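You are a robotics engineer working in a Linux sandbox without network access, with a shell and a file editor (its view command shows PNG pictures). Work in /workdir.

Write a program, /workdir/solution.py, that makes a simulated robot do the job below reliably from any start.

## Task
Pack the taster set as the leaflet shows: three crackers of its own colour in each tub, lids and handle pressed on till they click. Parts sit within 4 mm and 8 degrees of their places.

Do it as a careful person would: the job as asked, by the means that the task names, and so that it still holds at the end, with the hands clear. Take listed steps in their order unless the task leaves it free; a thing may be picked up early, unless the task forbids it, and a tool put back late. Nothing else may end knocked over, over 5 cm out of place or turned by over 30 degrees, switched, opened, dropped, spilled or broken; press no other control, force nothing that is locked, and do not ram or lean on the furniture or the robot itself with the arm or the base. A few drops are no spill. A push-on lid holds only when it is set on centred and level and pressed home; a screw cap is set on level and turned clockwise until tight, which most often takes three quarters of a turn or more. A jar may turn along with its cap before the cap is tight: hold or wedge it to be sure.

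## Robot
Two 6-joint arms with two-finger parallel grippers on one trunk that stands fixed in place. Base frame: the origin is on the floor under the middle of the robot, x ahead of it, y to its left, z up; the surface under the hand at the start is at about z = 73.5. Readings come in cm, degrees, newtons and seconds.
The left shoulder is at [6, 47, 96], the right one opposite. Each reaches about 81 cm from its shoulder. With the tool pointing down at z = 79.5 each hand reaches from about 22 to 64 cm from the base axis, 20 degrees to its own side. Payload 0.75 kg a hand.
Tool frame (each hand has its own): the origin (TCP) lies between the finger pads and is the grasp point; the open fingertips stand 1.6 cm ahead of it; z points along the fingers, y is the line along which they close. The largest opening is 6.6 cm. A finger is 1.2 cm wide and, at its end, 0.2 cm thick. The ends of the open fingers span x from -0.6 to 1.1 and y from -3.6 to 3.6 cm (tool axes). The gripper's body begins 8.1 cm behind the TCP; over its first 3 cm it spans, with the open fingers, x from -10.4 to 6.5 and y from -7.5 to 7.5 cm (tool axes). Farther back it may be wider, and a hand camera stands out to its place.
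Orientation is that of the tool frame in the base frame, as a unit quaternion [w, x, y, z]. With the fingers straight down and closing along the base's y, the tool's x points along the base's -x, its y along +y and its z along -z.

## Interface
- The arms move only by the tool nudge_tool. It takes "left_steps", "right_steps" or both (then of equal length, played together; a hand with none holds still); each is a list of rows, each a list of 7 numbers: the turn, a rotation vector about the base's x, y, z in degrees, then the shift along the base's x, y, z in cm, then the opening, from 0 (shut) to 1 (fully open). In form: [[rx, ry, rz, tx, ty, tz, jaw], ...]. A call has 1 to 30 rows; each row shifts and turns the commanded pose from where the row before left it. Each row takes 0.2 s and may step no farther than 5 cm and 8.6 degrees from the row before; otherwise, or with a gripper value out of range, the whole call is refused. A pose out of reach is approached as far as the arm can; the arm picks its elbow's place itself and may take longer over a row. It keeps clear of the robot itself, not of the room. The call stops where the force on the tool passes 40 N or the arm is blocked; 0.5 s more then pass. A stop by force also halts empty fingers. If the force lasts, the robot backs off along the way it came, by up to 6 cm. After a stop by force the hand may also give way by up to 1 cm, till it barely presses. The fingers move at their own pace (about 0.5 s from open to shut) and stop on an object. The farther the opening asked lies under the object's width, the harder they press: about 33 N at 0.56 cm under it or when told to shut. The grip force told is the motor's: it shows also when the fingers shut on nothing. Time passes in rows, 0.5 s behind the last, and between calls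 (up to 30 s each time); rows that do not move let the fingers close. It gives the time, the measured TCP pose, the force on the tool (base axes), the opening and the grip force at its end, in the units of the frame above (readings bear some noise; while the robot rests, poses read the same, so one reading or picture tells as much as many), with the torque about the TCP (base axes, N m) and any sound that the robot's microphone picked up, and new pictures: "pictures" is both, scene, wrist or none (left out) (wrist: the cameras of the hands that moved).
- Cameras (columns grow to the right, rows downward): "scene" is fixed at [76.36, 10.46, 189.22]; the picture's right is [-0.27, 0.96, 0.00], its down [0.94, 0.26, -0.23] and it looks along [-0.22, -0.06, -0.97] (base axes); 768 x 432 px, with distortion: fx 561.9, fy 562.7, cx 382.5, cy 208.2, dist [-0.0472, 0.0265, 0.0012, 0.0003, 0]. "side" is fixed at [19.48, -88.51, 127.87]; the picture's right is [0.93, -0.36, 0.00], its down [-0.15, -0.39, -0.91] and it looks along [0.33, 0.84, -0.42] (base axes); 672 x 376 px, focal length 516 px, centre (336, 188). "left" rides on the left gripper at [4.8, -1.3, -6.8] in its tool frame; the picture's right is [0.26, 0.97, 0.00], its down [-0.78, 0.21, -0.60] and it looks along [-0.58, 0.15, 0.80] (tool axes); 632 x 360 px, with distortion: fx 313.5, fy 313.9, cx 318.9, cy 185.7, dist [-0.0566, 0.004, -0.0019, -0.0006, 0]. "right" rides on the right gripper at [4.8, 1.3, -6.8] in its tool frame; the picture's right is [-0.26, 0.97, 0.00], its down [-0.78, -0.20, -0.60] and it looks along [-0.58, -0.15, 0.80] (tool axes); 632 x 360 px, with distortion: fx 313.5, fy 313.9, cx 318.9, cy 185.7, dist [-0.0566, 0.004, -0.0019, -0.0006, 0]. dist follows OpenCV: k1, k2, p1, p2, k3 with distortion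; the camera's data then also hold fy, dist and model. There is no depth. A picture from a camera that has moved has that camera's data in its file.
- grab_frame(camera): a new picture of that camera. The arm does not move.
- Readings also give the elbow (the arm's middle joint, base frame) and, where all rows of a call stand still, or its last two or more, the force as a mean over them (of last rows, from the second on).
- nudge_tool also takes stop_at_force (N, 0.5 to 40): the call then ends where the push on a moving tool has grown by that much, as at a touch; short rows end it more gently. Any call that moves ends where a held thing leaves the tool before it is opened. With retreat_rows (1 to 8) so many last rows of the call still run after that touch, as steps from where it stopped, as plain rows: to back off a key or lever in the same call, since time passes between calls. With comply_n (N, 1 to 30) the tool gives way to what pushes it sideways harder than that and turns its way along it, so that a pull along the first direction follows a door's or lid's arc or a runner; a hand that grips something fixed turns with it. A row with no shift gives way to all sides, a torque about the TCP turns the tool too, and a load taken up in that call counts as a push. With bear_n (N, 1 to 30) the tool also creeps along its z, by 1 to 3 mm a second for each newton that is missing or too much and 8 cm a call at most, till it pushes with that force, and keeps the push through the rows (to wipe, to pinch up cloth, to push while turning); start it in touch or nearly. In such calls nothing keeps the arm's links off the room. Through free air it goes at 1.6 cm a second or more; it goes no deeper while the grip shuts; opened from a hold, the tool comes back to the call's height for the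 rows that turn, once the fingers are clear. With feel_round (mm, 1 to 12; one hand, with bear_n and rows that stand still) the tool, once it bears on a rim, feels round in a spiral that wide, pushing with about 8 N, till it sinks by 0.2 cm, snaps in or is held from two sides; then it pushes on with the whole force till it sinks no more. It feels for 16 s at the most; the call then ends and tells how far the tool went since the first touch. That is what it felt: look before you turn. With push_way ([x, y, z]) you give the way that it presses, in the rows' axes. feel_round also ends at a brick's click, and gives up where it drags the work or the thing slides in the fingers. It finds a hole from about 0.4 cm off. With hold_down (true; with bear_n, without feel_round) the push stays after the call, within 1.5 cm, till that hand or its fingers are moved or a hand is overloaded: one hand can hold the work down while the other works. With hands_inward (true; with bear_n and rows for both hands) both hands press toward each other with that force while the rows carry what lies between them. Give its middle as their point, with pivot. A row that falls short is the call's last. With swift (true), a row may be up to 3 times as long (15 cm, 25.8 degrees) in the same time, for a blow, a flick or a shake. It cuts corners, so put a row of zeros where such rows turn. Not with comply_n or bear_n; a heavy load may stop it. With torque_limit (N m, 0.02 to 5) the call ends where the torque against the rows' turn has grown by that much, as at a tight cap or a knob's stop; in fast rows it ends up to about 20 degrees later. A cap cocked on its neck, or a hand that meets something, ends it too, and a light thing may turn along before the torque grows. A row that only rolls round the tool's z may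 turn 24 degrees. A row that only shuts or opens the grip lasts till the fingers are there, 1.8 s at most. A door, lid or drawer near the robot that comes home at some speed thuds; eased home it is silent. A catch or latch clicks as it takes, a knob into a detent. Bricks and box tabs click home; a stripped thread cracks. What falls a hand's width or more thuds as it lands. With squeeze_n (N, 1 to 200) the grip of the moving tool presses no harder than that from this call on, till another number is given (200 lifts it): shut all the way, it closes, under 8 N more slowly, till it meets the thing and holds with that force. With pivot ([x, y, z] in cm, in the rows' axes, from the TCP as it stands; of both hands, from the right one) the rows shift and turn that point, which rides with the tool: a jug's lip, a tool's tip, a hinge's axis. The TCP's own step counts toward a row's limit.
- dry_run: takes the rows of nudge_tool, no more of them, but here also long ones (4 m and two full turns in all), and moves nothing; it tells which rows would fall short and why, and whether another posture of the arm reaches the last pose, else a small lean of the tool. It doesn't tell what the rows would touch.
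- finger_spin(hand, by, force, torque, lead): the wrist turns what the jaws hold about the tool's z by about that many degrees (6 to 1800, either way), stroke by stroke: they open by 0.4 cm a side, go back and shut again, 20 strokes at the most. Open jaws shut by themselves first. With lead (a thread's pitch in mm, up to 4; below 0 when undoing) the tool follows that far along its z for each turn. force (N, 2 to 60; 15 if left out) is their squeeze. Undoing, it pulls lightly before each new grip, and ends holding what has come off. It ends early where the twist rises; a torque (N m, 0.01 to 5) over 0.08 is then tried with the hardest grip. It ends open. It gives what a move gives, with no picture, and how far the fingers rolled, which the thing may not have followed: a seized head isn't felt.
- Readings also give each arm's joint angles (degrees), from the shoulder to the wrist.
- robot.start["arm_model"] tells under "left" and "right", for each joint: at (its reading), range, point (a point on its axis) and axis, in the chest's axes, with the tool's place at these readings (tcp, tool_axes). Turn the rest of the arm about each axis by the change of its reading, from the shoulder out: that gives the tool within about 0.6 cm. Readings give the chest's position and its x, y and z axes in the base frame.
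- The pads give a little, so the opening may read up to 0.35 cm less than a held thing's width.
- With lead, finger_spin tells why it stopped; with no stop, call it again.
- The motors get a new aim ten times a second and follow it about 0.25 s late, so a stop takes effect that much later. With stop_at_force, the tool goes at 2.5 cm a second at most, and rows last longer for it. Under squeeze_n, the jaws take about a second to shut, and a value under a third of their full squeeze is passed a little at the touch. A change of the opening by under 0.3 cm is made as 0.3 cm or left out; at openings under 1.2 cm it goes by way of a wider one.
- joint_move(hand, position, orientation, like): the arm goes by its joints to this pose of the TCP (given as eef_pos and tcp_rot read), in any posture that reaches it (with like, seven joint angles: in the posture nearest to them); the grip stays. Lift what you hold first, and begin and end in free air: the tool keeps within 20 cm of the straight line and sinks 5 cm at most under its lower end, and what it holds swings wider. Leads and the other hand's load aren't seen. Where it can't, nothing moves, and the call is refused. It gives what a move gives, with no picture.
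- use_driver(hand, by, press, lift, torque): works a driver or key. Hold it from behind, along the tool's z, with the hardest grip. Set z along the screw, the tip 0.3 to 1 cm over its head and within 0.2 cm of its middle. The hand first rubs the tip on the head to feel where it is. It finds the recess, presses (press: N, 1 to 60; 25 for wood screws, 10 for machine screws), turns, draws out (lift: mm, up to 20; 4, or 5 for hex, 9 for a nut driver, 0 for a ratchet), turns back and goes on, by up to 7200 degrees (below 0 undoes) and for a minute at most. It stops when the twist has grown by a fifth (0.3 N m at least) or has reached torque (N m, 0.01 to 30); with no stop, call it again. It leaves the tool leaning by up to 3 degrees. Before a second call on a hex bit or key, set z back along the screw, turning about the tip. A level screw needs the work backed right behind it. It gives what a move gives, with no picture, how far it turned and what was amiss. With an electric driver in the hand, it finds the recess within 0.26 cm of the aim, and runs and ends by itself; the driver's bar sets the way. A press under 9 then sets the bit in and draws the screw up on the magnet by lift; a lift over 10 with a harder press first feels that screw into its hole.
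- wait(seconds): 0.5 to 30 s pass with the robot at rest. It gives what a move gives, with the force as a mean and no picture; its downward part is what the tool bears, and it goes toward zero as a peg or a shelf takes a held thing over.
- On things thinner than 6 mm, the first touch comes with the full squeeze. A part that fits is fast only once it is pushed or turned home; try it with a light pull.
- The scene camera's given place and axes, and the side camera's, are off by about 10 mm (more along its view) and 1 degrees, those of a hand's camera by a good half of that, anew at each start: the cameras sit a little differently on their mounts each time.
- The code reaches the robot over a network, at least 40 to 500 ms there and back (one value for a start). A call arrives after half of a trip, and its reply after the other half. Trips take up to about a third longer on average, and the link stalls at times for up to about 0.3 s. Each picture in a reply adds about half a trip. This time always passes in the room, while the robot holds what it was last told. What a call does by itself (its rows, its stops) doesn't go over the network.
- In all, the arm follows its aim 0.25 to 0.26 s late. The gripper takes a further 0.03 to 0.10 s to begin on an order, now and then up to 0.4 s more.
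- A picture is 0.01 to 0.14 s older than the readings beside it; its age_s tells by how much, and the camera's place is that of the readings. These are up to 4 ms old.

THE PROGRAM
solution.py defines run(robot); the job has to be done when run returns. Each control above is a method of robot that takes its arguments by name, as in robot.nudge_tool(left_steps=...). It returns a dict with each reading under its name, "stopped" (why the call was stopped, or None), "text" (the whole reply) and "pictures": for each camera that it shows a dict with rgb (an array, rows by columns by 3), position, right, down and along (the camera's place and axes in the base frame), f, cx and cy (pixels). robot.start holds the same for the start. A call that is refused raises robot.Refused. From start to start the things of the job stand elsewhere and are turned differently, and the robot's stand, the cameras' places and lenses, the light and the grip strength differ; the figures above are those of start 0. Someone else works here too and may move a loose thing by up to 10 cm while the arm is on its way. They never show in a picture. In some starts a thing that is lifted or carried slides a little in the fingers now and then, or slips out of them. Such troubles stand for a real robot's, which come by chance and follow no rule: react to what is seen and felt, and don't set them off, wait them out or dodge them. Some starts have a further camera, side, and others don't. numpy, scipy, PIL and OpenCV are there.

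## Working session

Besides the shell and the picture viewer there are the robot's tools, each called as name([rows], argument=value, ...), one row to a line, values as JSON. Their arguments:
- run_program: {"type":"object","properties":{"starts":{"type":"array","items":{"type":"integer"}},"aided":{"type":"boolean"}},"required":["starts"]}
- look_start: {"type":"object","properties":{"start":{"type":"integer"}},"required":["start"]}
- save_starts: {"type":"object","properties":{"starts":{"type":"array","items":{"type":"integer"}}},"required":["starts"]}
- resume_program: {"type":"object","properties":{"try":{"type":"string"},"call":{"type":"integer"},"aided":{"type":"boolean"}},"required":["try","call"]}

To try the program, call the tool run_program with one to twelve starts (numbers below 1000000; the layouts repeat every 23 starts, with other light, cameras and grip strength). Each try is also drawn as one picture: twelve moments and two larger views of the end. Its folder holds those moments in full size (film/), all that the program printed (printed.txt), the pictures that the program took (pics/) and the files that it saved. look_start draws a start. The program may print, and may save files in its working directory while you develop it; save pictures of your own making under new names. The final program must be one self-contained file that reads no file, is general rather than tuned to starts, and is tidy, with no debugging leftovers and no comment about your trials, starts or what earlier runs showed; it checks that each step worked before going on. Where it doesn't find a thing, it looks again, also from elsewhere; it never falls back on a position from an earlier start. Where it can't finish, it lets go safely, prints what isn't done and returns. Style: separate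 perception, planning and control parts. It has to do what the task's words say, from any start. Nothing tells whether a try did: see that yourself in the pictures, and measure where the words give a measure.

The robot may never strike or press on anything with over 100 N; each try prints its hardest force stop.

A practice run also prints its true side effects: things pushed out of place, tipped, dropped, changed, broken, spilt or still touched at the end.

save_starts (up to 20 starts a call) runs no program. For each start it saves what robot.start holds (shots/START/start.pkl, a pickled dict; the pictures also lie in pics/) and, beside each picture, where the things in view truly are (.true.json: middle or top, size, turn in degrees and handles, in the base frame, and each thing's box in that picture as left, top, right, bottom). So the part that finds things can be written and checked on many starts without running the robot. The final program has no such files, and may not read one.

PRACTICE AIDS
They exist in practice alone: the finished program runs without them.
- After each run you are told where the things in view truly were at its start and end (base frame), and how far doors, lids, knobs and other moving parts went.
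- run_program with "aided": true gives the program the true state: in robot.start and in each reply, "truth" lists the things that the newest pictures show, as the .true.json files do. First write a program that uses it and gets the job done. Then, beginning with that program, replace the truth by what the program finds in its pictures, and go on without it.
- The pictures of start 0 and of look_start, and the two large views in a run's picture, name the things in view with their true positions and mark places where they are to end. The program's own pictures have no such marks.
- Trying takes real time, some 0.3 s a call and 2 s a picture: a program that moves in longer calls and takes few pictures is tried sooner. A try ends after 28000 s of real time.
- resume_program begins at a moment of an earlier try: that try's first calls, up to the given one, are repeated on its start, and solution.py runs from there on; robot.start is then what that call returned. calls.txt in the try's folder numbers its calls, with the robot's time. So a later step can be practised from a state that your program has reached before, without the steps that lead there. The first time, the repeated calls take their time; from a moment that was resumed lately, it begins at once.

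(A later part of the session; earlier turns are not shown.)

```bash
cd /workdir; cat src/40_control.py; head -380 src/20_perception.py
```

```text
# ======================================================================================
# Control: moving a hand, gripping and pressing
# ======================================================================================

class Trouble(Exception):
    """A step of the job could not be done."""


class Link:
    """The robot, its newest readings and the number of clicks that it has heard."""

    def __init__(self, robot):
        self.robot, self.reply, self.clicks = robot, robot.start, 0

    def call(self, control, **arguments):
        try:
            self.reply = getattr(self.robot, control)(**arguments)
        except self.robot.Refused as refusal:
            raise Trouble(str(refusal)) from None
        self.clicks += str(self.reply.get("heard")).count("snap")

    def overhead_view(self):
        picture = self.robot.grab_frame(camera="scene")["pictures"]["scene"]
        view = View(picture, told_camera(picture))
        view.hide_robot(5)
        return view


class Hand:
    """One arm.  Poses given to it and read from it are true poses, not the robot's readings."""

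    SAG = np.r_[0, 0, 0.5, 0, 0, 0]

    def __init__(self, link, side):
        self.link, self.side, self.model = link, side, ArmModel(side)
        self.command = nudged(self.reading, self.SAG)
        self.trim = self.SAG
        self.jaw = 1.0
        self.load = self.held = None
        self.parked = False

    @property
    def reading(self):
        return forward(self.side, read_joints(self.link.reply, self.side))

    @property
    def pose(self):
        return self.model.true_pose(read_joints(self.link.reply, self.side))

    @property
    def opening(self):
        return self.link.reply[self.side + "_gripper_width"]

    @property
    def push(self):
        return self.link.reply[self.side + "_force"][2]

    def _aim(self, tool):
        return nudged(forward(self.side, self.model.readings_for(tool)), self.trim)

    def _send(self, commands, speed=4.0, still=0, **options):
        """Plays straight legs through commanded poses, at `speed` cm a row at most."""
        rows = []
        for command in commands:
            step = difference(command, self.command)
            count = int(max(1, np.ceil(np.linalg.norm(step[:3]) / speed), np.ceil(np.linalg.norm(step[3:]) / (8 * DEG))))
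            rows += [[*(step[3:] / DEG / count), *(step[:3] / count), self.jaw]] * count
            self.command = command
        rows += [[0.0] * 6 + [self.jaw]] * still
        self.parked = False
        while rows:
            batch, rows = rows[:30], rows[30:]
            self.link.call("nudge_tool", **{self.side + "_steps": batch}, **({} if rows else options))
            stop = self.link.reply["stopped"] or "out of reach" in self.link.reply["text"] and "out of reach"
            if stop:
                self.command = self.reading
                raise Trouble(stop.split(";")[0])

    def jump(self, tool):
        """Goes to a pose in free air by the joints, which also makes the commanded pose known."""
        self.trim = self.SAG
        command = self._aim(tool)
        x, y, z, w = Rotation.from_matrix(command[:3, :3]).as_quat()
        self.link.call("joint_move", hand=self.side, position=list(command[:3, 3]), orientation=[w, x, y, z])
        self.command = command

    def move(self, *tools, **options):
        self._send([self._aim(tool) for tool in tools], **options)

    def travel(self, tools, **options):
        """Follows a route; what was learnt of the friction at its start fades on the way."""
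        commands = []
        for tool in tools:
            commands.append(self._aim(tool))
            self.trim = 0.7 * self.trim + 0.3 * self.SAG
        self._send(commands, speed=4.5 if self.load is None else 3.5, **options)

    def shift(self, step, **options):
        self._send([shifted(self.command, step)], **options)

    def look(self, tools=()):
        """Follows a route, if any, and takes a picture with this hand's camera."""
        self.travel(tools, still=1, pictures="wrist")
        return WristView(self.link.reply, self.model)

    def arrive(self, tool, tolerance, points=((0, 0, 0),), rise=2.5):
        """Comes down onto a pose, again and again, till the `points` of the tool are within tolerance.

        The joints' friction leaves the hand off its command, but by much the same each time it
        arrives the same way, so each miss is taken off the next command.  What is left is scatter.
        """
        wanted = apply(tool, points)
        for attempt in range(8):
            command = self._aim(tool)
            self._send([raised(command, rise * share) for share in (1, 1, 0.6, 0.25, 0)])
            misses, twist = apply(self.pose, points) - wanted, difference(self.pose, tool)[3:]
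            worst = max(np.linalg.norm(misses[:, :2], axis=1).max(), 0.4 * np.abs(misses[:, 2]).max(),
                        tolerance * np.linalg.norm(twist) / (1.2 * DEG))
            if worst < tolerance + 0.035 * max(attempt - 1, 0):
                return
            if len(wanted) == 1 and np.linalg.norm(twist) < 0.7 * DEG:
                twist = np.zeros(3)
            gain = 1.0 if attempt == 0 or worst > 0.4 else 0.55
            self.trim = self.trim - gain * np.r_[misses.mean(0) - np.cross(twist, wanted.mean(0) - tool[:3, 3]), twist]
        raise Trouble(f"the {self.side} hand does not get to its place")

    def lower(self, tool):
        """Goes on straight down, from an arrival, to a pose."""
        self.move(tool, speed=0.8)
        short = self.pose[2, 3] - tool[2, 3]
        if 0.12 < short < 0.7:
            self.shift(-short * UP)

    def press(self, tool, point, forces):
        """Pushes a point of the tool straight down on its place at a pose, harder and harder, till it clicks.

        The soft joints turn the command's depth into force; they also yield sideways, which is
        allowed for.  It ends early if the point sinks past its place.  The push is taken off at the end.
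        """
        clicks, place = self.link.clicks, apply(tool, point)
        for force in forces:
            self._send([nudged(self._aim(tool), -give(self.side, tool, place, force * UP))], speed=0.4)
            above = apply(self.pose, point)[2] - place[2]
            if self.link.clicks > clicks or self.push > 34 or above < -0.5:
                break
        self.move(raised(tool, max(above, 0) + 0.2), speed=0.8)
        return above

    def set_jaws(self, opening):
        self.jaw = float(np.clip(opening / FULL_OPENING, 0, 1))
        self._send([], still=1)

    def grip(self, squeeze):
        """Shuts the fingers and returns the width of what is between them."""
        self.jaw = 0.0
        self._send([], still=1, squeeze_n=squeeze)
        self._send([], still=2)
        return self.opening

    def let_go(self, opening):
        self.load = self.held = None
        self.set_jaws(opening)


# ======================================================================================
# Perception: pictures, edge fits, calibration and finding the parts
# ======================================================================================

HUES = {"green": (85, 155), "orange": (13, 31), "red": (-9, 12), "pink": (-50, -10), "wood": (22, 44),
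        "table": (65, 200)}
TINTS = {"green": (-0.75, 0.45, -0.5), "orange": (0.75, -0.05, -0.7), "red": (0.8, -0.5, -0.3),
         "pink": (0.65, -0.75, 0.1), "dark": (-0.58, -0.58, -0.58), "clear": (0.55, 0.3, 0.75),
         "green band": (-0.77, 0.1, -0.63), "orange band": (0.2, -0.4, -0.89), "red band": (0.25, -0.77, -0.58)}


def sample(image, pixels):
    """Bilinear samples of an image at an array of (column, row) pairs."""
    pixels = np.asarray(pixels, np.float32)
    grid = pixels.reshape(-1, pixels.shape[-2], 2)
    out = cv2.remap(image, grid[..., 0], grid[..., 1], cv2.INTER_LINEAR, borderMode=cv2.BORDER_REPLICATE)
    return out.reshape(pixels.shape[:-1] + image.shape[2:])


def told_camera(picture):
    """The camera's pose as the robot tells it."""
    u, _, vt = np.linalg.svd(np.array([picture["right"], picture["down"], picture["along"]], float).T)
    return pose(picture["position"], u @ vt)


class View:
    """A picture with its lens, the camera's pose and a map of what the robot itself hides."""

    def __init__(self, picture, frame):
        self.rgb = np.asarray(picture["rgb"], np.float32)
        self.height, self.width = self.rgb.shape[:2]
        self.focal = np.array([picture["f"], picture.get("fy", picture["f"])])
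        self.centre = np.array([picture["cx"], picture["cy"]])
        self.lens = np.array(picture.get("dist", np.zeros(5)), float)
        self.frame = frame
        self.hue, self.saturation, self.value = cv2.split(
            cv2.cvtColor(cv2.GaussianBlur(self.rgb, (0, 0), 0.8) / 255, cv2.COLOR_RGB2HSV))
        self.hue[self.hue > 240] -= 360
        self.hidden = np.zeros(self.value.shape, np.uint8)

    @property
    def eye(self):
        return self.frame[:3, 3]

    def pixels(self, local):
        """Where points given in the camera's own axes show in the picture."""
        depth = np.maximum(local[..., 2], 1e-2)
        x, y = local[..., 0] / depth, local[..., 1] / depth
        k1, k2, p1, p2, k3 = self.lens
        r2 = np.minimum(x * x + y * y, 3.0)
        gain = 1 + r2 * (k1 + r2 * (k2 + r2 * k3))
        return np.stack([x * gain + 2 * p1 * x * y + p2 * (r2 + 2 * x * x),
                         y * gain + p1 * (r2 + 2 * y * y) + 2 * p2 * x * y], -1) * self.focal + self.centre

    def project(self, points):
        return self.pixels((np.asarray(points) - self.eye) @ self.frame[:3, :3])

    def within(self, pixels, margin=0):
        return np.all((pixels > margin) & (pixels < [self.width - 1 - margin, self.height - 1 - margin]), -1)

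    def clear(self, pixels):
        return self.within(pixels) & (sample(self.hidden, pixels) == 0)

    def purity(self, colour):
        """The saturation where the picture has a colour, and zero elsewhere."""
        low, high = HUES[colour]
        return self.saturation * ((self.hue > low) & (self.hue < high) & (self.value > 0.1))

    def coloured(self, colour, least=0.36):
        return (self.purity(colour) > least).astype(np.float32)

    def hide_robot(self, breadth):
        """Marks black patches at least `breadth` pixels across as hidden."""
        black = ((self.value < 0.27) & (self.saturation * self.value < 0.06)).astype(np.uint8)
        self.hidden |= cv2.morphologyEx(black, cv2.MORPH_OPEN, np.ones((breadth, breadth), np.uint8))

    def hide(self, points):
        """Marks what lies behind a solid with these corners as hidden."""
        hull = cv2.convexHull(np.round(self.project(points)).astype(np.int32))
        cv2.fillConvexPoly(self.hidden, hull, 1)


class WristView(View):
    """A hand camera's picture; its pose follows the arm's calibration."""

    def __init__(self, reply, model):
        super().__init__(reply["pictures"][model.side], None)
        self.model = model
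        self.q = read_joints(reply, model.side)
        self.opening = reply[model.side + "_gripper_width"]
        self.refresh()
        for side in (-1, 1):
            tip = np.array([TIP_FRONT, self.opening / 2, TIP_Z])
            outer, back = tip + [0, TIP_THICKNESS, 0], tip + [TIP_BACK - TIP_FRONT, 0, 0]
            corners = np.array([outer + 6 * OUTER_EDGE, outer + 3 * OUTER_EDGE, outer, tip, back,
                                back + 3 * INNER_EDGE, back + 6.5 * INNER_EDGE]) * [1, side, 1]
            outline = self.project(apply(self.tool, corners))
            below = [[outline[-1, 0], 2000], [outline[0, 0] + side * 600, 2000], outline[0] + [side * 600, 0]]
            cv2.fillPoly(self.hidden, [np.round(np.vstack([outline, below])).astype(np.int32)], 1)
        self.hidden = cv2.dilate(self.hidden, np.ones((5, 5), np.uint8))

    def refresh(self):
        self.tool = self.model.true_pose(self.q)
        self.frame = self.tool @ self.model.mount


# ---- Fitting a part's edges to pictures ----

class Edges:
    """Points along edges of a part, in its own frame.

    `tint` is the way the colour changes on crossing the edge toward `inside`; without it any
    change counts.  With `width` the points lie on a line of that width and tint instead.  A
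    `shaded` part is told from what is behind it by its colour alone, however dark that is.
    """

    def __init__(self, points, tangents, keep=slice(None), tint=None, inside=(0, 0, 0), width=0.0, shaded=False):
        self.points, self.tangents = points[keep], tangents[keep]
        self.inside = np.broadcast_to(np.asarray(inside, float), points.shape)[keep]
        self.tint, self.width, self.shaded = tint, width, shaded


def circle(radius, z, count, x=0.0):
    angle = (np.arange(count) + 0.5) * 2 * np.pi / count
    out = np.c_[np.cos(angle), np.sin(angle), np.zeros(count)]
    return radius * out + [x, 0, z], np.cross(UP, out)


def segment(start, end, count):
    start, end = np.asarray(start, float), np.asarray(end, float)
    return start + np.outer((np.arange(count) + 0.5) / count, end - start), np.tile(unit(end - start), (count, 1))


def joined(pieces):
    return tuple(np.vstack(part) for part in zip(*pieces))


def faces_eye(points, tangents, eye):
    """Whether the upright wall under a counter-clockwise edge is turned toward the eye."""
    return np.sum((eye - points) * np.cross(tangents, UP), 1) > 0


def behind_wall(points, eye, x, inner, outer, low, high):
    """Whether an upright tube at (x, 0) lies between each point and the eye."""
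    rays = eye - points
    along = (np.linspace(low, high, 12) - points[:, 2:]) / rays[:, 2:]
    radius = np.hypot(points[:, :1] + along * rays[:, :1] - x, points[:, 1:2] + along * rays[:, 1:2])
    ahead = along > 1e-3
    return (np.where(ahead, radius, np.inf).min(1) < outer) & (np.where(ahead, radius, -np.inf).max(1) > inner)


def find_edges(view, frame, edges, reach):
    """Looks across each edge point, `reach` pixels either way.

    Returns the points that were found, their pixels, the normals there and their weights, and the
    number of points that were open to view.
    """
    nothing = np.zeros((0, 3)), np.zeros((0, 2)), np.zeros((0, 2)), np.zeros(0), 0
    if not len(edges.points):
        return nothing
    world = apply(frame, edges.points)
    pixels = view.project(world)
    tangent = unit(view.project(apply(frame, edges.points + 0.01 * edges.tangents)) - pixels)
    normal = tangent[:, ::-1] * [-1, 1]
    inward = view.project(apply(frame, edges.points + 0.02 * (edges.inside - edges.points))) - pixels
    normal *= np.where(np.sum(normal * inward, 1) < 0, -1, 1)[:, None]
    ends = pixels[:, None] + np.linspace(-1, 1, 5)[:, None] * normal[:, None] * min(reach, 6)
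    seen = view.clear(ends).all(1)
    if not seen.any():
        return nothing
    points, pixels, tangent, normal = edges.points[seen], pixels[seen], tangent[seen], normal[seen]

    flank = 3
    if edges.width:
        flank += int(round(edges.width * view.focal[0] / np.linalg.norm(world.mean(0) - view.eye))) + 1
    offsets = np.arange(-2 * reach - flank, 2 * reach + flank + 1) / 2
    line = pixels[:, None] + offsets[:, None] * normal[:, None]
    image = view.rgb
    if edges.shaded:
        solid = cv2.morphologyEx(view.purity(edges.tint), cv2.MORPH_CLOSE, np.ones((5, 5), np.uint8))
        image = np.clip(solid, 0.3, 0.65)[..., None] * np.float32(TINTS[edges.tint]) * 200
    profile = sum(sample(image, line + along * tangent[:, None]) for along in (-1, 0, 1)) / 3

    def at(shift):
        return profile[:, flank + shift:len(offsets) - flank + shift]

    if edges.width:
        middle = (at(-1) + at(0) + at(1)) / 3
        sides = np.stack([middle - at(-flank), middle - at(flank)]) @ TINTS[edges.tint]
        strength = 2 * sides.mean(0) + 2 * sides.min(0)
    else:
        change = at(2) + at(1) - at(-1) - at(-2)
        strength = np.linalg.norm(change, axis=-1) if edges.tint is None else change @ TINTS[edges.tint]
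    offsets = offsets[flank:-flank]
    peak = (strength[:, 1:-1] >= strength[:, :-2]) & (strength[:, 1:-1] >= strength[:, 2:])
    best = np.argmax(peak * strength[:, 1:-1] * np.exp(-0.4 * (offsets[1:-1] / reach) ** 2), 1)
    rows = np.arange(len(points))
    before, top, after = (strength[rows, best + k] for k in range(3))
    offset = offsets[best + 1] + 0.25 * np.clip((before - after) / np.minimum(before - 2 * top + after, -1e-6), -1, 1)
    found = peak[rows, best] & (top > 12)
    return (points[found], (pixels + offset[:, None] * normal)[found], normal[found],
            np.clip(top[found] / 50, 0, 1), len(points))


class Fit:
    """A fitted pose, what the edges alone tell of it, and how many edge points agree with it."""

    def __init__(self, frame, information, agreeing, open_to_view):
        self.frame, self.information, self.agreeing = frame, information, agreeing
        self.share = agreeing / max(open_to_view, 1)

    def good(self, points, share):
        return self.agreeing >= points and self.share >= share


FREE = np.r_[[3.0] * 3, [0.2] * 3]
UPRIGHT = np.array([3.0, 3.0, 0.2, 1e-5, 1e-5, 0.2])


def fit_edges(views, guess, outline, spread, reaches=(8, 5, 3, 2)):
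    """Moves a part from `guess` till its edges match the views.

    `outline(eye)` lists the edges seen from a point of the part's frame; `spread` says how far
    the guess may be off in each of the six ways.
    """
    frame, prior = guess, np.diag(1 / np.square(spread))
    for reach in reaches:
        marks = [(view, *find_edges(view, frame, edges, reach))
                 for view in views for edges in outline(apply(inverse(frame), view.eye))]
        open_to_view = sum(mark[-1] for mark in marks)
        marks = [mark for mark in marks if len(mark[1])]
        if not marks:
            return Fit(frame, np.zeros((6, 6)), 0, open_to_view)
        weight = np.concatenate([mark[4] for mark in marks])

        def misses(candidate):
            return np.concatenate([np.sum((view.project(apply(candidate, points)) - pixels) * normals, 1)
                                   for view, points, pixels, normals, _, _ in marks])

        miss = misses(frame)
        slope = np.stack([(misses(nudged(frame, step)) - miss) / 1e-4 for step in np.eye(6) * 1e-4], 1)
        off, step = difference(frame, guess), np.zeros(6)
        for scale in np.geomspace(reach, max(reach / 5, 0.5), 8):
            robust = weight / (1 + ((miss + slope @ step) / scale) ** 2)
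            information = (slope.T * robust) @ slope / max(reach / 2, 1.0) ** 2
            pull = (slope.T * robust) @ miss / max(reach / 2, 1.0) ** 2
            step = -np.linalg.solve(information + prior, pull + prior @ off)
        frame = nudged(frame, step)
    return Fit(frame, information, int(np.sum(np.abs(misses(frame)) < 0.6 * reaches[-1])), open_to_view)


def finger_edges(opening):
    pieces = []
    for side in (-1, 1):
        flip = np.array([1, side, 1])
        front = np.array([TIP_FRONT, opening / 2 + 0.015, TIP_Z])
        back, outer = front + [TIP_BACK - TIP_FRONT, 0, 0], front + [0, TIP_THICKNESS, 0]
        lines = ((outer + 0.15 * OUTER_EDGE, outer + 4 * OUTER_EDGE, 30),
                 (0.85 * front + 0.15 * back, 0.15 * front + 0.85 * back, 10),
                 (back + 0.15 * INNER_EDGE, back + 5 * INNER_EDGE, 30))
        pieces.append(Edges(*joined(segment(a * flip, b * flip, n) for a, b, n in lines), tint="dark",
                            inside=(0, side * (opening / 2 + 0.5), -0.5)))
    return pieces


def carrier_edges(eye, filled=()):
    """The carrier's edges in sight of the eye, with tubs standing in the `filled` sockets."""
    length, width, top = PLATE
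    corners = [(-length, -width), (length, -width), (length, width), (-length, width)]
    pieces = []
    for k in range(4):
        points, tangents = segment(corners[k] + (top,), corners[(k + 1) % 4] + (top,), (50, 16)[k % 2])
        patched = (k == 0) & (np.abs((points[:, 0] + 3.6) % 7.2 - 3.6) < 2.2) & (np.abs(points[:, 0]) < 10)
        keep = ~patched & ~faces_eye(points, tangents, eye)
        pieces.append((points[keep], tangents[keep]))
    rim = joined(pieces)
    pieces = []
    for colour, x in SOCKET_X.items():
        pieces += [circle(RING_OUTER, RING_TOP, 32, x), segment((x - 2, -3.18, top), (x + 2, -3.18, top), 10)]
        pieces += [segment((x + end, -3.2, top), (x + end, -4.1, top), 4) for end in (-2.01, 2.01)]
        if colour not in filled:
            pieces += [circle(RING_INNER, RING_TOP, 32, x), circle(DISC_RADIUS, top, 40, x)]
    for x in (-BOSS_X, BOSS_X):
        pieces += [circle(BOSS_OUTER, BOSS_TOP, 12, x), circle(BOSS_INNER, BOSS_TOP, 10, x)]

    def in_sight(points):
        hidden = np.zeros(len(points), bool)
        for colour, x in SOCKET_X.items():
            hidden |= behind_wall(points, eye, x, RING_INNER - 0.1, RING_OUTER + 0.1, top, RING_TOP - 0.01)
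            if colour in filled:
                hidden |= behind_wall(points, eye, x, 0, TUB_RADIUS + 0.2, RING_TOP, TUB_HEIGHT + 1.2)
        for x in (-BOSS_X, BOSS_X):
            hidden |= behind_wall(points, eye, x, 0, BOSS_OUTER + 0.1, top, BOSS_TOP - 0.01)
        return ~hidden

    details = joined(pieces)
    return [Edges(*rim, in_sight(rim[0]), "pink"), Edges(*details, in_sight(details[0]))]


def lid_edges(eye, colour):
    """The lid's outline: of each of its two rims, the part that lies beyond the other."""
    pieces = []
    for radius, z, way in ((LID_RADIUS - 0.035, LID_HEIGHT, 1), (LID_RADIUS, 0, -1)):
        points, tangents = circle(radius, z, 72)
        keep = faces_eye(points, tangents, eye) != (way * (eye[2] - z) > 0)
        pieces.append((points[keep], tangents[keep]))
    return [Edges(*joined(pieces), tint=colour, inside=(0, 0, LID_HEIGHT / 2))]


def tub_edges(eye, colour):
    """The bright rim and both edges of the band, which also shows through the wall."""
    pieces = [Edges(*circle(*TUB_RIM, 72), tint="clear", width=0.12)]
    for (radius, z), way in zip(TUB_BAND, (1, -1)):
        points, tangents = circle(radius, z, 60)
        breadth = np.sum(unit(eye - points) * np.cross(tangents, UP), 1)
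        pieces.append(Edges(points, tangents, np.abs(breadth) > 0.15, colour + " band", points + way * UP))
    return pieces


def cracker_edges(eye, colour):
    points = np.vstack([circle(radius, z, 48)[0] for radius, z in CRACKER_PROFILE])
    middle = UP * CRACKER_HEIGHT / 2
    ray = unit(middle - eye)
    across = unit(np.cross(ray, [0.6, 0.8, 0]))
    outward = circle(1, 0, 40)[0][:, :2] @ [across, np.cross(ray, across)]
    flat = (points - eye) / ((points - eye) @ ray)[:, None]
    return [Edges(points[np.argmax(flat @ outward.T, 0)], np.cross(ray, outward), tint=colour, inside=middle, shaded=True)]


def handle_edges(eye, sunk=0.0):
    """The handle's outline, without the lowest `sunk` cm of its legs."""
    length, half_width, half_height = HANDLE_GRIP
    angle = (np.arange(8) + 0.5) * np.pi / 16
    x, z = BOSS_X - HANDLE_BEND, HANDLE_HEIGHT - HANDLE_BEND
    pieces = []
    for end in (-1, 1):
        pieces += [segment((end * BOSS_X, 0, sunk + 0.5), (end * BOSS_X, 0, z), 24),
                   segment((end * x, 0, HANDLE_HEIGHT), (end * (length + 0.5), 0, HANDLE_HEIGHT), 12),
                   (np.c_[end * (x + HANDLE_BEND * np.cos(angle)), 0 * angle, z + HANDLE_BEND * np.sin(angle)],
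                    np.c_[-end * np.sin(angle), 0 * angle, np.cos(angle)])]
    middle, tangents = joined(pieces)
    across = unit(np.cross(tangents, eye - middle)) * HANDLE_RADIUS
    pieces = [Edges(middle + way * across, tangents, tint="pink", inside=middle) for way in (-1, 1)]
    middle, tangents = segment((0.4 - length, 0, HANDLE_HEIGHT), (length - 0.4, 0, HANDLE_HEIGHT), 20)
    across = unit(np.cross(tangents, eye - middle))
    corner = np.sign(across) * [0, half_width - GRIP_CORNER, half_height - GRIP_CORNER] + GRIP_CORNER * across
    return pieces + [Edges(middle + way * corner, tangents, tint="pink", inside=middle) for way in (-1, 1)]


def stand_edges(eye):
    length, width, top = STAND
    corners = [(-length, -width, top), (length, -width, top), (length, width, top), (-length, width, top)]
    points, tangents = joined(segment(corners[k], corners[(k + 1) % 4], (40, 10)[k % 2]) for k in range(4))
    points[faces_eye(points, tangents, eye), 2] = 0.16
    return [Edges(points, tangents, tint="orange", inside=(0, 0, top / 2))]


# ---- Calibration ----

def find_mount(reply, side):
    """The hand camera's pose in the tool's frame, from the outlines of the open fingers."""
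    picture = reply["pictures"][side]
    told = inverse(forward(side, read_joints(reply, side))) @ told_camera(picture)
    view = View(picture, told)
    edges = finger_edges(reply[side + "_gripper_width"])
    dark = cv2.GaussianBlur((view.value < 0.28).astype(np.float32), (0, 0), 3)
    shifts = np.array(list(itertools.product(np.arange(-1.8, 1.81, 0.2), repeat=3)))
    score = 0
    for finger in edges:
        inward = unit(np.cross(finger.tangents, finger.points - view.eye)) * 0.15
        inward *= np.sign(np.sum(inward * (finger.inside - finger.points), 1))[:, None]
        for way in (1, -1):
            score = score + way * sample(dark, view.project(finger.points + way * inward + shifts[:, None])).sum(1)
    view.frame = shifted(told, -shifts[np.argmax(score)])
    fit = fit_edges([view], np.eye(4), lambda eye: edges, np.r_[[0.6] * 3, [0.6 * DEG] * 3], (12, 8, 4, 2, 2))
    return inverse(fit.frame) @ view.frame if fit.good(70, 0.6) else None
```

```bash
cd /workdir; sed -n 380,730p src/20_perception.py
```

```text
class Calibration:
    """Learns the arms' joint offsets and flex from pictures of the carrier lying on the table."""

    OFFSET_SPREAD = np.array([1.0, 1.0, 1.0, 2.5, 2.5, 2.5]) * DEG
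    FLEX_SPREAD = np.array([1e-3, 0.04, 0.08, 0.35, 0.3, 1e-3]) * DEG
    WOBBLE = np.r_[[0.03] * 3, [0.1 * DEG] * 3]

    def __init__(self, models):
        self.models = models
        self.places = []
        self.sightings = []

    def new_place(self, carrier):
        """Later sightings are of the carrier lying near this pose."""
        self.places.append(np.r_[carrier[:2, 3], heading(carrier)])

    @property
    def carrier(self):
        return standing(*self.places[-1])

    def add(self, view, fit):
        covariance = np.linalg.inv(fit.information / 6 + np.diag(1 / FREE ** 2)) + np.diag(self.WOBBLE ** 2)
        self.sightings.append((view.model, view.q, inverse(view.frame) @ fit.frame, len(self.places) - 1,
                               np.linalg.cholesky(np.linalg.inv(covariance)).T))

    def solve(self):
        models = list(self.models.values())

        def misses(x):
            for model, values in zip(models, x[:24].reshape(2, 12)):
                model.offsets = values[:6] * self.OFFSET_SPREAD
                model.flex = values[6:] * self.FLEX_SPREAD
            places = [standing(*place) for place in x[24:].reshape(-1, 3)]
            return np.concatenate([x[:24]] + [
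                weights @ difference(model.true_pose(q) @ model.mount @ seen, places[place])
                for model, q, seen, place, weights in self.sightings])

        x = np.concatenate([np.r_[model.offsets / self.OFFSET_SPREAD, model.flex / self.FLEX_SPREAD]
                            for model in models] + self.places)
        for _ in range(2):
            miss = misses(x)
            slope = np.stack([(misses(x + step) - miss) / 1e-5 for step in np.eye(len(x)) * 1e-5], 1)
            weight = np.ones(len(miss))
            for _ in range(8):
                step = -np.linalg.solve((slope.T * weight) @ slope + 1e-6 * np.eye(len(x)), (slope.T * weight) @ miss)
                weight[24:] = 1 / np.hypot(1, (miss + slope @ step)[24:] / 2)
            x = x + step
        self.places = list(x[24:].reshape(-1, 3))
        return misses(x)[24:].reshape(-1, 6)


# ---- Searching the table ----

WORK_AREA = (np.array([18.0, -62.0]), np.array([82.0, 62.0]))


def around(frame, distance):
    return frame[:2, 3] - distance, frame[:2, 3] + distance


class TableMap:
    """Views laid flat onto a level plane, as a grid of cells over an area and a border round it."""

    def __init__(self, views, z, area, border, cell):
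        self.views, self.cell = views, cell
        x, y = np.meshgrid(*(np.arange(low - border, high + border, cell) for low, high in zip(*area)), indexing="ij")
        self.points = np.stack([x, y, np.full(x.shape, z)], -1)
        self.inside = np.all((self.points[..., :2] > area[0]) & (self.points[..., :2] < area[1]), -1)
        self.pixels = [view.project(self.points) for view in views]
        self.weights = []
        for view, pixels in zip(views, self.pixels):
            distance = np.linalg.norm(self.points - view.eye, axis=-1)
            self.weights.append((view.clear(pixels) & (view.eye[2] - z > 0.2 * distance)) / distance ** 4)
        self.seen = (sum(self.weights) > 0).astype(np.float32)

    def share(self, colour, least=0.36):
        """How much of each cell shows a colour, with the nearer views counting more."""
        shown = sum(sample(view.coloured(colour, least), pixels) * weight
                    for view, pixels, weight in zip(self.views, self.pixels, self.weights))
        return (shown / (sum(self.weights) + 1e-20)).astype(np.float32)

    def banded(self, colour):
        """How much more of a colour each cell shows than the places above and below it."""
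        total, weights = 0, 1e-20
        for view, pixels, weight in zip(self.views, self.pixels, self.weights):
            vivid = np.clip((view.purity(colour) - 0.2) / 0.3, 0, 1)
            beside = np.maximum(*(sample(vivid, view.project(self.points + UP * rise)) for rise in (-1.3, 1.3)))
            weight = weight * np.minimum(1 - unit(self.points - view.eye)[..., 2] ** 2, 0.4) ** 2
            total, weights = total + weight * np.maximum(sample(vivid, pixels) - beside, 0), weights + weight
        return (total / weights).astype(np.float32)

    def stencil(self, radius, yaw=0.0):
        """How far each cell of a square lies from its middle, along and across a heading."""
        steps = np.arange(-np.ceil(radius / self.cell), np.ceil(radius / self.cell) + 1) * self.cell
        x, y = np.meshgrid(steps, steps, indexing="ij")
        return x * np.cos(yaw) + y * np.sin(yaw), y * np.cos(yaw) - x * np.sin(yaw)

    def mean(self, layer, stencil):
        """The mean of a layer under a stencil, for every cell; it fades where little was seen."""
        stencil = (stencil / stencil.sum()).astype(np.float32)
        total, seen = (cv2.filter2D(image, -1, stencil, borderType=cv2.BORDER_CONSTANT) for image in (layer, self.seen))
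        return total / np.maximum(seen, 0.65)

    def best(self, score, yaw=0.0):
        cell = np.unravel_index(np.argmax(np.where(self.inside, score, -9)), score.shape)
        return float(score[cell]), standing(*self.points[cell][:2], yaw)


def first(pair):
    return pair[0]


def search_carrier(views, area, headings):
    """The score and pose of the best match for the carrier: 1 is a perfect match."""
    flat = TableMap(views, TABLE + PLATE[2], area, 16, 0.4)
    pink = flat.share("pink", 0.28)
    discs = {colour: flat.mean(flat.share(colour) - 0.5 * pink, np.hypot(*flat.stencil(1.6)) < 1.6) for colour in COLOURS}
    matches = []
    for yaw in headings:
        along, across = flat.stencil(15.5, yaw)
        beyond = np.maximum(np.abs(along) - PLATE[0], np.abs(across) - PLATE[1])
        sockets = np.min([np.hypot(along - x, across) for x in SOCKET_X.values()], 0) < RING_INNER
        score = 0.75 * (flat.mean(pink, (beyond < 0) & ~sockets) - flat.mean(pink, (beyond > 0.4) & (beyond < 2)))
        for colour, x in SOCKET_X.items():
            cells = np.round(np.array([np.cos(yaw), np.sin(yaw)]) * x / flat.cell).astype(int)
            score += np.roll(discs[colour], -cells, (0, 1)) / 12
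        matches.append(flat.best(score, yaw))
    return max(matches, key=first)


def search_stand(views, area):
    """The score and pose of the best match for the handle's stand; its x points to the left."""
    flat = TableMap(views, TABLE + STAND[2], area, 16, 0.4)
    wood = flat.share("wood")
    matches = []
    for yaw in np.arange(0, 180, 4) * DEG:
        along, across = flat.stencil(15.5, yaw)
        beyond = np.maximum(np.abs(along) - STAND[0], np.abs(across) - STAND[1])
        matches.append(flat.best(flat.mean(wood, beyond < 0) - flat.mean(wood, (beyond > 0.4) & (beyond < 2)), yaw))
    return max(matches, key=first)


# A round part shows its colour at a height, between two radii, and none of it beyond a third.
Look = namedtuple("Look", "height inner outer blank least_score edges reaches")
LOOKS = {"tub": Look(5.55, 2.2, 2.75, 3.8, 0.05, tub_edges, (16, 10, 6, 3, 2)),
         "lid": Look(0.8, 0.0, 2.6, 3.8, 0.55, lid_edges, (16, 10, 6, 3, 2)),
         "cracker": Look(1.2, 0.0, 1.3, 2.2, 0.45, cracker_edges, (14, 10, 7, 5))}


class Part:
    """A thing on the table; `frame` is where it was last seen."""

    def __init__(self, kind, colour):
        self.kind, self.colour, self.frame = kind, colour, None
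        self.shape = np.array(SHAPES[kind])
        self.radius, self.height = self.shape[:, 1:].max(0)
        self.packed = False

    def __str__(self):
        return f"{self.colour} {self.kind}"

    def fit(self, views, guess, spread):
        look = LOOKS[self.kind]
        return fit_edges(views, guess, partial(look.edges, colour=self.colour), spread, look.reaches)

    def corners(self):
        """Points round the part's underside and top, in its own frame."""
        return np.vstack([circle(radius, z, 12, x)[0] for x, radius, top in self.shape for z in (0, top)])


def search_parts(views, kind, colour, area):
    """Poses of what looks like a part of this kind and colour, the best match first."""
    look = LOOKS[kind]
    flat = TableMap(views, TABLE + look.height, area, 5, 0.25)
    layer = flat.banded(colour) if kind == "tub" else flat.share(colour)
    radius = np.hypot(*flat.stencil(look.blank + 0.7))
    score = flat.mean(layer, (radius >= look.inner) & (radius < look.outer))
    score -= 1.5 * flat.mean(layer, (radius > look.blank) & (radius < look.blank + 0.7))
    if look.inner:
        score -= flat.mean(layer, radius < 1.2)
    score = cv2.GaussianBlur(score, (0, 0), 0.8)
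    matches = []
    while len(matches) < 8 and flat.best(score)[0] > look.least_score:
        matches.append(flat.best(score)[1])
        score[np.linalg.norm(flat.points[..., :2] - matches[-1][:2, 3], axis=-1) < look.blank + 0.5] = -9
    return matches


def floor_under(view, frame):
    """The height of what a cracker lies on, told by the colour round it: table, carrier or tray."""
    ring = view.project(apply(standing(*frame[:2, 3]), circle(2.3, 0.4, 24)[0]))
    ring = ring[view.clear(ring)]
    if len(ring):
        for colour, least, z in (("table", 0.05, TABLE), ("pink", 0.28, TABLE + PLATE[2])):
            if sample(view.coloured(colour, least), ring).mean() > 0.5:
                return z
    return TRAY_FLOOR


def confirm(views, part, guess):
    """The exact pose of a part that stands near the guess, if one of the nearest views shows it."""
    middle = apply(guess, circle(part.radius, part.height, 12)[0])
    showing = [view for view in views if view.clear(view.project(middle)).mean() > 0.4]
    for view in sorted(showing, key=lambda view: np.linalg.norm(view.eye - guess[:3, 3]))[:3]:
        spread = UPRIGHT
        if part.kind == "cracker":
            guess, spread = standing(*guess[:2, 3], z=floor_under(view, guess)), np.r_[1, 1, 0.06, 1e-5, 1e-5, 1e-5]
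        fit = part.fit([view], guess, spread)
        if fit.good(50 if part.kind == "tub" else 18, 0.55) and gap(fit.frame, guess) < 2.5:
            return fit.frame
    return None


def locate_carrier(view, guess, filled):
    """The carrier's fit in a view, if it lies within about a hand's width of the guess."""
    edges = partial(carrier_edges, filled=filled)
    fit = fit_edges([view], guess, edges, np.r_[[0.5] * 3, [1.5 * DEG] * 3])
    if not fit.good(40, 0.8):
        turns = np.arange(-48, 49, 4) if filled else np.arange(0, 360, 4)
        match = search_carrier([view], around(guess, 13), heading(guess) + turns * DEG)[1]
        fit = max(fit, fit_edges([view], match, edges, FREE, (12, 8, 5, 3, 2, 2)), key=lambda fit: fit.share)
    return fit if fit.good(40, 0.65) else None


def locate_held(view, part, held):
    """A part's pose in the tool's frame; it may have slid or turned in the fingers since `held`."""
    expected = view.tool @ held
    if part.kind == "cracker":
        fit = part.fit([view], expected, np.r_[0.5, 0.5, 0.08, [3 * DEG] * 3])
        return inverse(view.tool) @ fit.frame if fit.good(8, 0.6) else held
    spread = np.r_[[1.0] * 3, [(8 if part.kind == "tub" else 3) * DEG] * 3]
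    fit = part.fit([view], expected, spread)
    if not fit.good(30, 0.75):
        pad = pose((PAD_X, 0, TIP_Z - 0.5))
        slips = [pad @ pose((x, 0, z), about_y(angle * DEG)) @ inverse(pad)
                 for x, z, angle in itertools.product((-0.7, 0, 0.7), (0, 0.7), (-14, 0, 14))]
        fit = max((part.fit([view], view.tool @ slip @ held, spread) for slip in slips), key=lambda fit: fit.agreeing)
    return inverse(view.tool) @ fit.frame if fit.good(30, 0.55) else None


def locate_seated(view, tub, socket):
    """The pose of a tub that stands in its socket, where it has a little play."""
    fit = tub.fit([view], socket, np.r_[0.4, 0.4, 0.06, [0.7 * DEG] * 3])
    return fit.frame if fit.good(40, 0.55) and gap(fit.frame, socket) < 0.9 else None


def locate_handle(views, guess, spread, sunk=0.0):
    fit = fit_edges(views, guess, partial(handle_edges, sunk=sunk), spread, (16, 10, 6, 3, 2))
    return fit.frame if fit.good(60, 0.55) else None


def locate_over_carrier(views, tools, carrier, held):
    """The carrier's pose, and the handle's in the tool that held it while the views were taken.

    Each camera is first set right by the carrier, so that the two agree far better than either
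    agrees with the arms.
    """
    edges = partial(carrier_edges, filled=COLOURS)
    fit = fit_edges(views, carrier, edges, np.r_[0.5, 0.5, 0.03, 1e-4, 1e-4, 0.02])
    if not fit.good(100, 0.65):
        return None, None
    for view, tool in zip(views, tools):
        own = fit_edges([view], fit.frame, edges, np.r_[[0.08] * 3, [0.15 * DEG] * 3], (4, 3, 2))
        view.frame = inverse(tool) @ fit.frame @ inverse(own.frame) @ view.frame
    return fit.frame, locate_handle(views, held, np.r_[[0.6] * 3, [2.5 * DEG] * 3])


class Bench:
    """What is known of the things on the table."""

    def __init__(self):
        self.carrier, self.handle, self.stand = Part("carrier", "pink"), Part("handle", "pink"), Part("stand", "wood")
        self.tubs = {colour: Part("tub", colour) for colour in COLOURS}
        self.lids = {colour: Part("lid", colour) for colour in COLOURS}
        self.crackers = [Part("cracker", colour) for _ in range(3) for colour in COLOURS]
        self.clutter = None

    @property
    def parts(self):
        return [*self.tubs.values(), *self.crackers, *self.lids.values()]

    @property
    def things(self):
        return [thing for thing in (self.carrier, self.handle, self.stand, *self.parts) if thing.frame is not None]

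    @property
    def loose(self):
        return [part for part in self.parts if part.frame is not None and not part.packed]

    @property
    def filled(self):
        return [colour for colour, tub in self.tubs.items() if tub.packed]

    def socket(self, colour):
        return self.carrier.frame @ pose((SOCKET_X[colour], 0, PLATE[2]))

    def move_carrier(self, frame):
        """Enters a new pose of the carrier and of all that is packed in it."""
        for part in (*self.parts, self.handle):
            if part.packed:
                part.frame = frame @ inverse(self.carrier.frame) @ part.frame
        self.carrier.frame = frame

    def could_be(self, part, frame):
        """Whether a match is not just a piece of the carrier, the stand, the leaflet or another part."""
        x, y, _ = np.abs(apply(inverse(self.carrier.frame), frame[:3, 3]))
        if part.kind == "cracker":
            taken = min(np.hypot(x - at, y) for at in SOCKET_X.values()) < RING_OUTER + 0.6
        else:
            taken = x < PLATE[0] and y < PLATE[1]
        if self.stand.frame is not None:
            along, ahead, _ = apply(inverse(self.stand.frame), frame[:3, 3])
            taken |= abs(along) < STAND[0] and ahead < STAND[1]
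        return not taken and all(other is part or gap(other.frame, frame) > other.radius + 1 for other in self.loose)

    def pick_out(self, views, part, matches):
        """The pose of the first match that turns out to be the part."""
        frames = (confirm(views, part, match) for match in matches if self.could_be(part, match))
        return next((frame for frame in frames if frame is not None), None)

    def find_again(self, view, part):
        """The pose of a loose part in a close view, at or round its last place."""
        matches = search_parts([view], part.kind, part.colour, around(part.frame, 12))
        return self.pick_out([view], part, sorted(matches, key=partial(gap, part.frame)) + [part.frame])

    def take_stock(self, views):
        """Enters the loose things that the views show, and maps what else covers the table."""
        score, stand = search_stand(views, WORK_AREA)
        if score > 0.5:
            self.stand.frame = stand
            if self.handle.frame is None:
                self.handle.frame = raised(stand, HANDLE_IN_STAND)
        missing = [part for part in self.parts if not part.packed]
        for part in missing:
            part.frame = None
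        matches = {key: search_parts(views, *key, WORK_AREA) for key in {(part.kind, part.colour) for part in missing}}
        for part in sorted(missing, key=lambda part: -part.radius):
            part.frame = self.pick_out(views, part, matches[part.kind, part.colour])
        for view in views:
            view.hide_robot(17)
        flat = TableMap(views, TABLE + 0.3, WORK_AREA, 0, 1.5)
        cells = flat.points[(flat.share("table", 0.05) < 0.35) & (flat.seen > 0)]
        keep = (np.abs(apply(inverse(self.carrier.frame), cells))[:, :2] - PLATE[:2]).max(1) > 3
        for part in self.parts:
            if part.frame is not None and part.kind != "cracker":
                keep &= np.linalg.norm(cells[:, :2] - part.frame[:2, 3], axis=1) > part.radius + part.height + 1
        self.clutter = cells[keep]
```

```bash
cd /workdir; cat dev/harness.py dev/job.py; cat dev/tr.py; cat dev/sv.py; cat dev/mk.py; cat dev/ed.py
```

```text
# ---- development harness ----
import pickle as _pk, traceback as _tb, io as _io, base64 as _b64, zlib as _zl, time as _time
np.set_printoptions(precision=2, suppress=True, linewidth=220)
class _Log:
    def __init__(s, robot):
        s._r = robot; s.start = robot.start; s.Refused = robot.Refused; s.log = [('skipped', {}, {})] * _FROM; s.truth = {}; s.newest = []; s.refused = 0
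        s._add('start', {}, robot.start)
    def _add(s, name, k, r):
        for t in r.get('truth') or []:
            if 'cracker' not in t['name']: s.truth[t['name']] = t
        if r.get('truth'): s.newest = r['truth']
        for c, p in (r.get('pictures') or {}).items(): p['_id'] = (len(s.log), c)
        r = dict(r)
        r['pictures'] = {c: dict(p, rgb=cv2.imencode('.png', p['rgb'], [cv2.IMWRITE_PNG_COMPRESSION, 1])[1]) for c, p in (r.get('pictures') or {}).items()}
        s.log.append((name, k, r))
    def __getattr__(s, name):
        f = getattr(s._r, name)
        def g(**k):
            try: r = f(**k)
            except s.Refused as e:
                s.log.append((name, k, {'refused': str(e)})); print('REFUSED', e); raise
            s._add(name, k, r); return r
        return g
_NOTES = []
def note(tag, **k): _NOTES.append((len(LOG.log) - 1, tag, k))
_print = print
def print(*a, **k): _print('[%d]' % (len(LOG.log) - 1), *a, **k)
_vi = View.__init__
def _vinit(s, picture, frame): _vi(s, picture, frame); s.id = picture.get('_id')
View.__init__ = _vinit
_wi = WristView.__init__
def _winit(s, reply, model):
    _wi(s, reply, model); _MODELS[model.side] = model
    note('view', id=s.id, offsets=model.offsets.copy(), flex=model.flex.copy(), mount=model.mount.copy())
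WristView.__init__ = _winit
_MODELS = {}
class _P(_pk.Pickler):
    def persistent_id(s, o):
        if o is LOG: return 'robot'
        if isinstance(o, type) and o.__module__ == View.__module__: return 'class ' + o.__name__
        if isinstance(o, dict) and 'rgb' in o: return 'none'
    def reducer_override(s, o):
        if not isinstance(o, type) and type(o).__module__ == View.__module__ and o is not LOG: return type(o).__new__, (type(o),), o.__dict__
        return NotImplemented
class _U(_pk.Unpickler):
    def persistent_load(s, p): return LOG if p == 'robot' else None if p == 'none' else globals()[p[6:]]
def checkpoint(state, tag=''):
    b = _io.BytesIO(); _P(b).dump((state, LOG.truth)); note('checkpoint', data=_b64.b64encode(_zl.compress(b.getvalue())).decode()); print('CHECKPOINT', tag)
def resumed():
    if not _STATE: return None
    state, LOG.truth = _U(_io.BytesIO(_zl.decompress(_b64.b64decode(_STATE)))).load()
    return state
_run = run
def run(robot):
    global LOG
    LOG = _Log(robot); t0 = _time.time()
    try: _run(LOG)
    except Exception: print(_tb.format_exc())
    finally:
        print('real s', round(_time.time() - t0), 'cpu', round(_time.process_time()))
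        _pk.dump(LOG.log, open('log.pkl', 'wb'))
        _pk.dump((_NOTES, {k: (m.offsets, m.flex, m.mount) for k, m in _MODELS.items()}), open('notes.pkl', 'wb'))

def _wrap(owner,name,after=None,before=None):
    f=owner[name] if isinstance(owner,dict) else owner.__dict__[name]; static=isinstance(f,staticmethod); f=f.__func__ if static else f
    def g(*a,**k):
        s=before(*a,**k) if before else None
        r=f(*a,**k)
        if after: after(r,s,*a,**k)
        return r
    if isinstance(owner,dict): owner[name]=g
    else: setattr(owner,name,staticmethod(g) if static else g)
G_=globals(); FITS=[]
def _fit(r,s,views,guess,outline,spread,*a):
    FITS.append(r); del FITS[:-3]
_wrap(G_,'fit_edges',_fit)
def fs(): return '(%d %.2f)'%(FITS[-1].agreeing,FITS[-1].share) if FITS else ''
def _plan(r,s,*a,**k):
    if r: print('  plan',r.side,'cost %.1f lean %.0f az %.0f>%.0f'%(r.cost,azimuth_and_lean(r.grasp)[1]/DEG,*[wrap(azimuth_and_lean(T)[0]-bearing(r.side,T[:3,3]))/DEG for T in(r.grasp,r.release)]))
for n in('plan_transfer','plan_carrier','plan_handover'): _wrap(G_,n,_plan)
def _stock(r,s,b,views):
    note('stock',ids=[v.id for v in views]); T=[t for n,k,rep in LOG.log[-40:] for t in rep.get('truth') or []]; o=[]
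    for p in b.parts:
        if p.packed: continue
        ts=[t for t in T if t['name']==tname(p)]
        o.append('%s %s'%(p,None if p.frame is None else (p.frame[:2,3].round(1).tolist(),round(float(min([np.linalg.norm(p.frame[:2,3]-t['centre'][:2]) for t in ts] or [-1])),1))))
    print('stock','; '.join(o),'stand',None if b.stand.frame is None else (b.stand.frame[:2,3],round(heading(b.stand.frame)/DEG)))
_wrap(Bench,'take_stock',_stock)
def _again(r,s,b,view,p):
    note('again',id=view.id,part=(p.kind,p.colour),last=p.frame,found=r); print('  find',p,None if r is None else r[:3,3]-p.frame[:3,3],fs(),terr(p,r))
_wrap(Bench,'find_again',_again)
def _held(r,s,view,p,held):
    note('held',id=view.id,part=(p.kind,p.colour),last=held,found=r); print('  held',None if r is None else dd(r,held),fs(),terr(p,view.tool@(held if r is None else r)))
_wrap(G_,'locate_held',_held)
def _seated(r,s,view,p,socket):
    note('seated',id=view.id,part=(p.kind,p.colour),last=socket,found=r); print('  seated',p,dd(FITS[-1].frame,socket),r is not None,fs(),terr(p,FITS[-1].frame))
_wrap(G_,'locate_seated',_seated)
def _car(r,s,view,guess,filled):
    note('carrier',id=view.id,last=guess,filled=filled,found=r and r.frame); print('  carrier',r and dd(r.frame,guess),fs(),terr(Part('carrier','pink'),r.frame if r else guess))
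_wrap(G_,'locate_carrier',_car)
def _hd(r,s,views,guess,spread,sunk=0):
    note('handle',ids=[v.id for v in views],last=guess,found=r); print('  handle',r is not None,dd(FITS[-1].frame,guess),fs(),terr(Part('handle','pink'),FITS[-1].frame))
_wrap(G_,'locate_handle',_hd)
def _cal(r,s,j,h,w): print('calibrated',h.side,h.model.offsets/DEG,h.model.flex/DEG,'res',np.linalg.norm(j.calibration.solve(),axis=1).round(1))
_wrap(Job,'calibrate',_cal)
def _arr(r,s,h,tool,tol,points=((0,0,0),),**k):
    if tol<.11 or len(LOG.log)-s>3: print('  arrive',len(LOG.log)-s,(apply(h.pose,points)-apply(tool,points)).ravel(),dd(h.pose,tool)[3:])
_wrap(Hand,'arrive',_arr,lambda *a,**k:len(LOG.log))
def _low(r,s,h,tool): h._low=dd(h.pose,tool)
_wrap(Hand,'lower',_low)
_wrap(Hand,'grip',lambda r,s,h,sq:print('  grip',r,LOG.log[-1][2][h.side+'_grasp_force'],'at',getattr(h,'_low',None)))
_press=Hand.press
def press(h,tool,point,forces):
    n=len(LOG.log)
    try: r=_press(h,tool,point,forces)
    finally:
        for _,k,rep in LOG.log[n:]: print('     press',apply(h.model.true_pose(read_joints(rep,h.side)),point)-apply(tool,point),rep[h.side+'_force'],rep.get('heard') or '')
    return r
Hand.press=press
def _go(h,o):
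    h._off=None if h.load is None else (h.pose@h.held)[:3,3]
    if h.load is not None: print('  let go',h.load,h._off,'F',LOG.log[-1][2][h.side+'_force'],'w',h.opening)
_wrap(Hand,'let_go',None,_go)
def _call(r,s,l,c,**k):
    if l.reply['stopped'] or (l.reply.get('heard') or 'snap')!='snap': print('!!',l.reply['stopped'],l.reply.get('heard'))
    for t in l.reply.get('truth') or []:
        if 'cracker' in t['name']: continue
        old=SEEN.get(t['name']); SEEN[t['name']]=t
        if old and abs(t['foot_top_z'][0]-TABLE)<.2 and abs(old['foot_top_z'][0]-TABLE)<.2 and np.hypot(*np.subtract(t['centre'],old['centre'])[:2])>.45: print('!! MOVED',t['name'],old['centre'],old['yaw'],t['centre'],t['yaw'],t['tilt'])
SEEN={}
_wrap(Link,'call',_call)
def inside(b):
    c=LOG.truth.get('pink tub carrier')
    if not c: return
    C=inverse(tframe(c))
    if abs(wrap(heading(tframe(c))-heading(b.carrier.frame)))>2: C=pose(axes=about_z(np.pi))@C
    print('  IN',[(t['name'].split()[0][0]+t['name'].split()[-1][:2],(p-[SOCKET_X.get(t['name'].split()[0],0),0,0]).round(1).tolist(),t['tilt']) for t in LOG.newest for p in [apply(C,t['centre'])] if abs(p[0])<12 and abs(p[1])<4 and t['name']!='pink tub carrier' and (t['name'].split()[0]==getattr(b,'_c',None) or not hasattr(b,'_c'))])
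def run(robot):
    job=resumed()
    try:
        if job is None:
            job=Job(robot); job.get_ready(); checkpoint(job,'ready')
        job.link.reply=robot.start if _FROM else job.link.reply
        job.fetch_carrier()
        while job.next_part() is not None:
            p=job.next_part(); checkpoint(job,str(p)); job.step(); job.bench._c=p.colour; inside(job.bench)
        print('PACKED')
    except Trouble as t: print('NOT DONE',t)
    job.finish()
    job.look_at(job.hands['right'],job.bench.carrier.frame[:3,3]+4*UP,30,-40,55); job.bench.__dict__.pop('_c',0); inside(job.bench); job.finish()
"""tr.py RUN side a b: trace of calls"""
from nv import *
R=Run(sys.argv[1]); side=sys.argv[2]; a,b=map(int,sys.argv[3:5])
k=[k for i,t,k in R.N if t=='view' and k['id'][1]==side and i<=max(b,30)][-1]; m=ArmModel(side); m.offsets,m.flex,m.mount=k['offsets'],k['flex'],k['mount']
for i in range(a,b+1):
    n,kk,r=R.L[i]
    if 'refused' in r: print(i,r); continue
    T=m.true_pose(read_joints(r,side)); rows=np.array(kk.get(side+'_steps',np.zeros((0,7))))
    print(i,'t%.1f'%r['clock'],'rows',len(rows),rows[:,:6].sum(0),'P',T[:3,3],'az/lean',np.array(azimuth_and_lean(T))/DEG,'F',r[side+'_force'],'w',r[side+'_gripper_width'],r[side+'_grasp_force'],r['stopped'] or '',r.get('heard') or '','PIC'*bool(r['pictures']))
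"""sv.py RUN out cols ids...: overlays of what was fitted in these calls"""
from nv import *
R=Run(sys.argv[1]); ims=[]; lab=[]; S=float(sys.argv[4])
for i in map(int,sys.argv[5:]):
    v=R.view(i); items=[]
    for j,t,k in R.N:
        if k.get('id')==v_id(v,i) if 0 else (k.get('id') or (None,))[0]==i or any(x[0]==i for x in k.get('ids',[])):
            F=k.get('found'); F=k.get('last') if F is None else F
            if t in('again','seated','held'):
                items.append(((v.tool@F if t=='held' else F),partial(LOOKS[k['part'][0]].edges,colour=k['part'][1])))
            if t=='carrier': items.append((F,partial(carrier_edges,filled=k['filled'])))
            if t=='handle' and abs(F[2,3]-TABLE)<30 and F[2,3]>70: items.append((F,handle_edges))
    ims.append(draw(v,items,S)); lab.append(i)
mont(ims,int(sys.argv[3]),sys.argv[2],1,lab)
"""mk.py EXPERIMENT|job [RUN[_START] CALL]"""
import sys,glob,pickle,py_compile
a=sys.argv[1:]; parts=sorted(glob.glob('/workdir/src/*.py'))
s=''.join(open(f).read() for f in parts)
if a[0]!='final':
    s+=open('/workdir/dev/xbase.py').read()+open(f'/workdir/dev/{a[0]}.py').read()
    st,fr='',0
    if len(a)>1:
        r=a[1].split('_'); d=sorted(glob.glob('/workdir/runs/%03d_start%s'%(int(r[0]),r[1] if len(r)>1 else '*')))[0]; fr=int(a[2])
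        N=pickle.load(open(d+'/notes.pkl','rb'))[0]; c={i:k['data'] for i,t,k in N if t=='checkpoint'}
        if fr not in c: sys.exit(f'checkpoints: {list(c)}')
        st=c[fr]
    s+=f'\n_STATE={st!r}\n_FROM={fr}\n'+open('/workdir/dev/harness.py').read()
open('/workdir/solution.py','w').write(s); py_compile.compile('/workdir/solution.py',doraise=True)
def sub(f,a,b):
    f={'g':'10_geometry','p':'20_perception','l':'30_planning','c':'40_control','j':'50_job'}.get(f,f); f=f if '/' in f else f'/workdir/src/{f}.py'
    s=open(f).read(); assert s.count(a)==1,(f,a,s.count(a)); open(f,'w').write(s.replace(a,b))
def between(f,a,b,new):
    """replace from the start of a up to (not including) b"""
    f={'g':'10_geometry','p':'20_perception','l':'30_planning','c':'40_control','j':'50_job'}.get(f,f); f=f if '/' in f else f'/workdir/src/{f}.py'
    s=open(f).read(); assert s.count(a)==1,(f,a,s.count(a)); i=s.index(a); j=s.index(b,i+1) if b else len(s); open(f,'w').write(s[:i]+new+s[j:])
```

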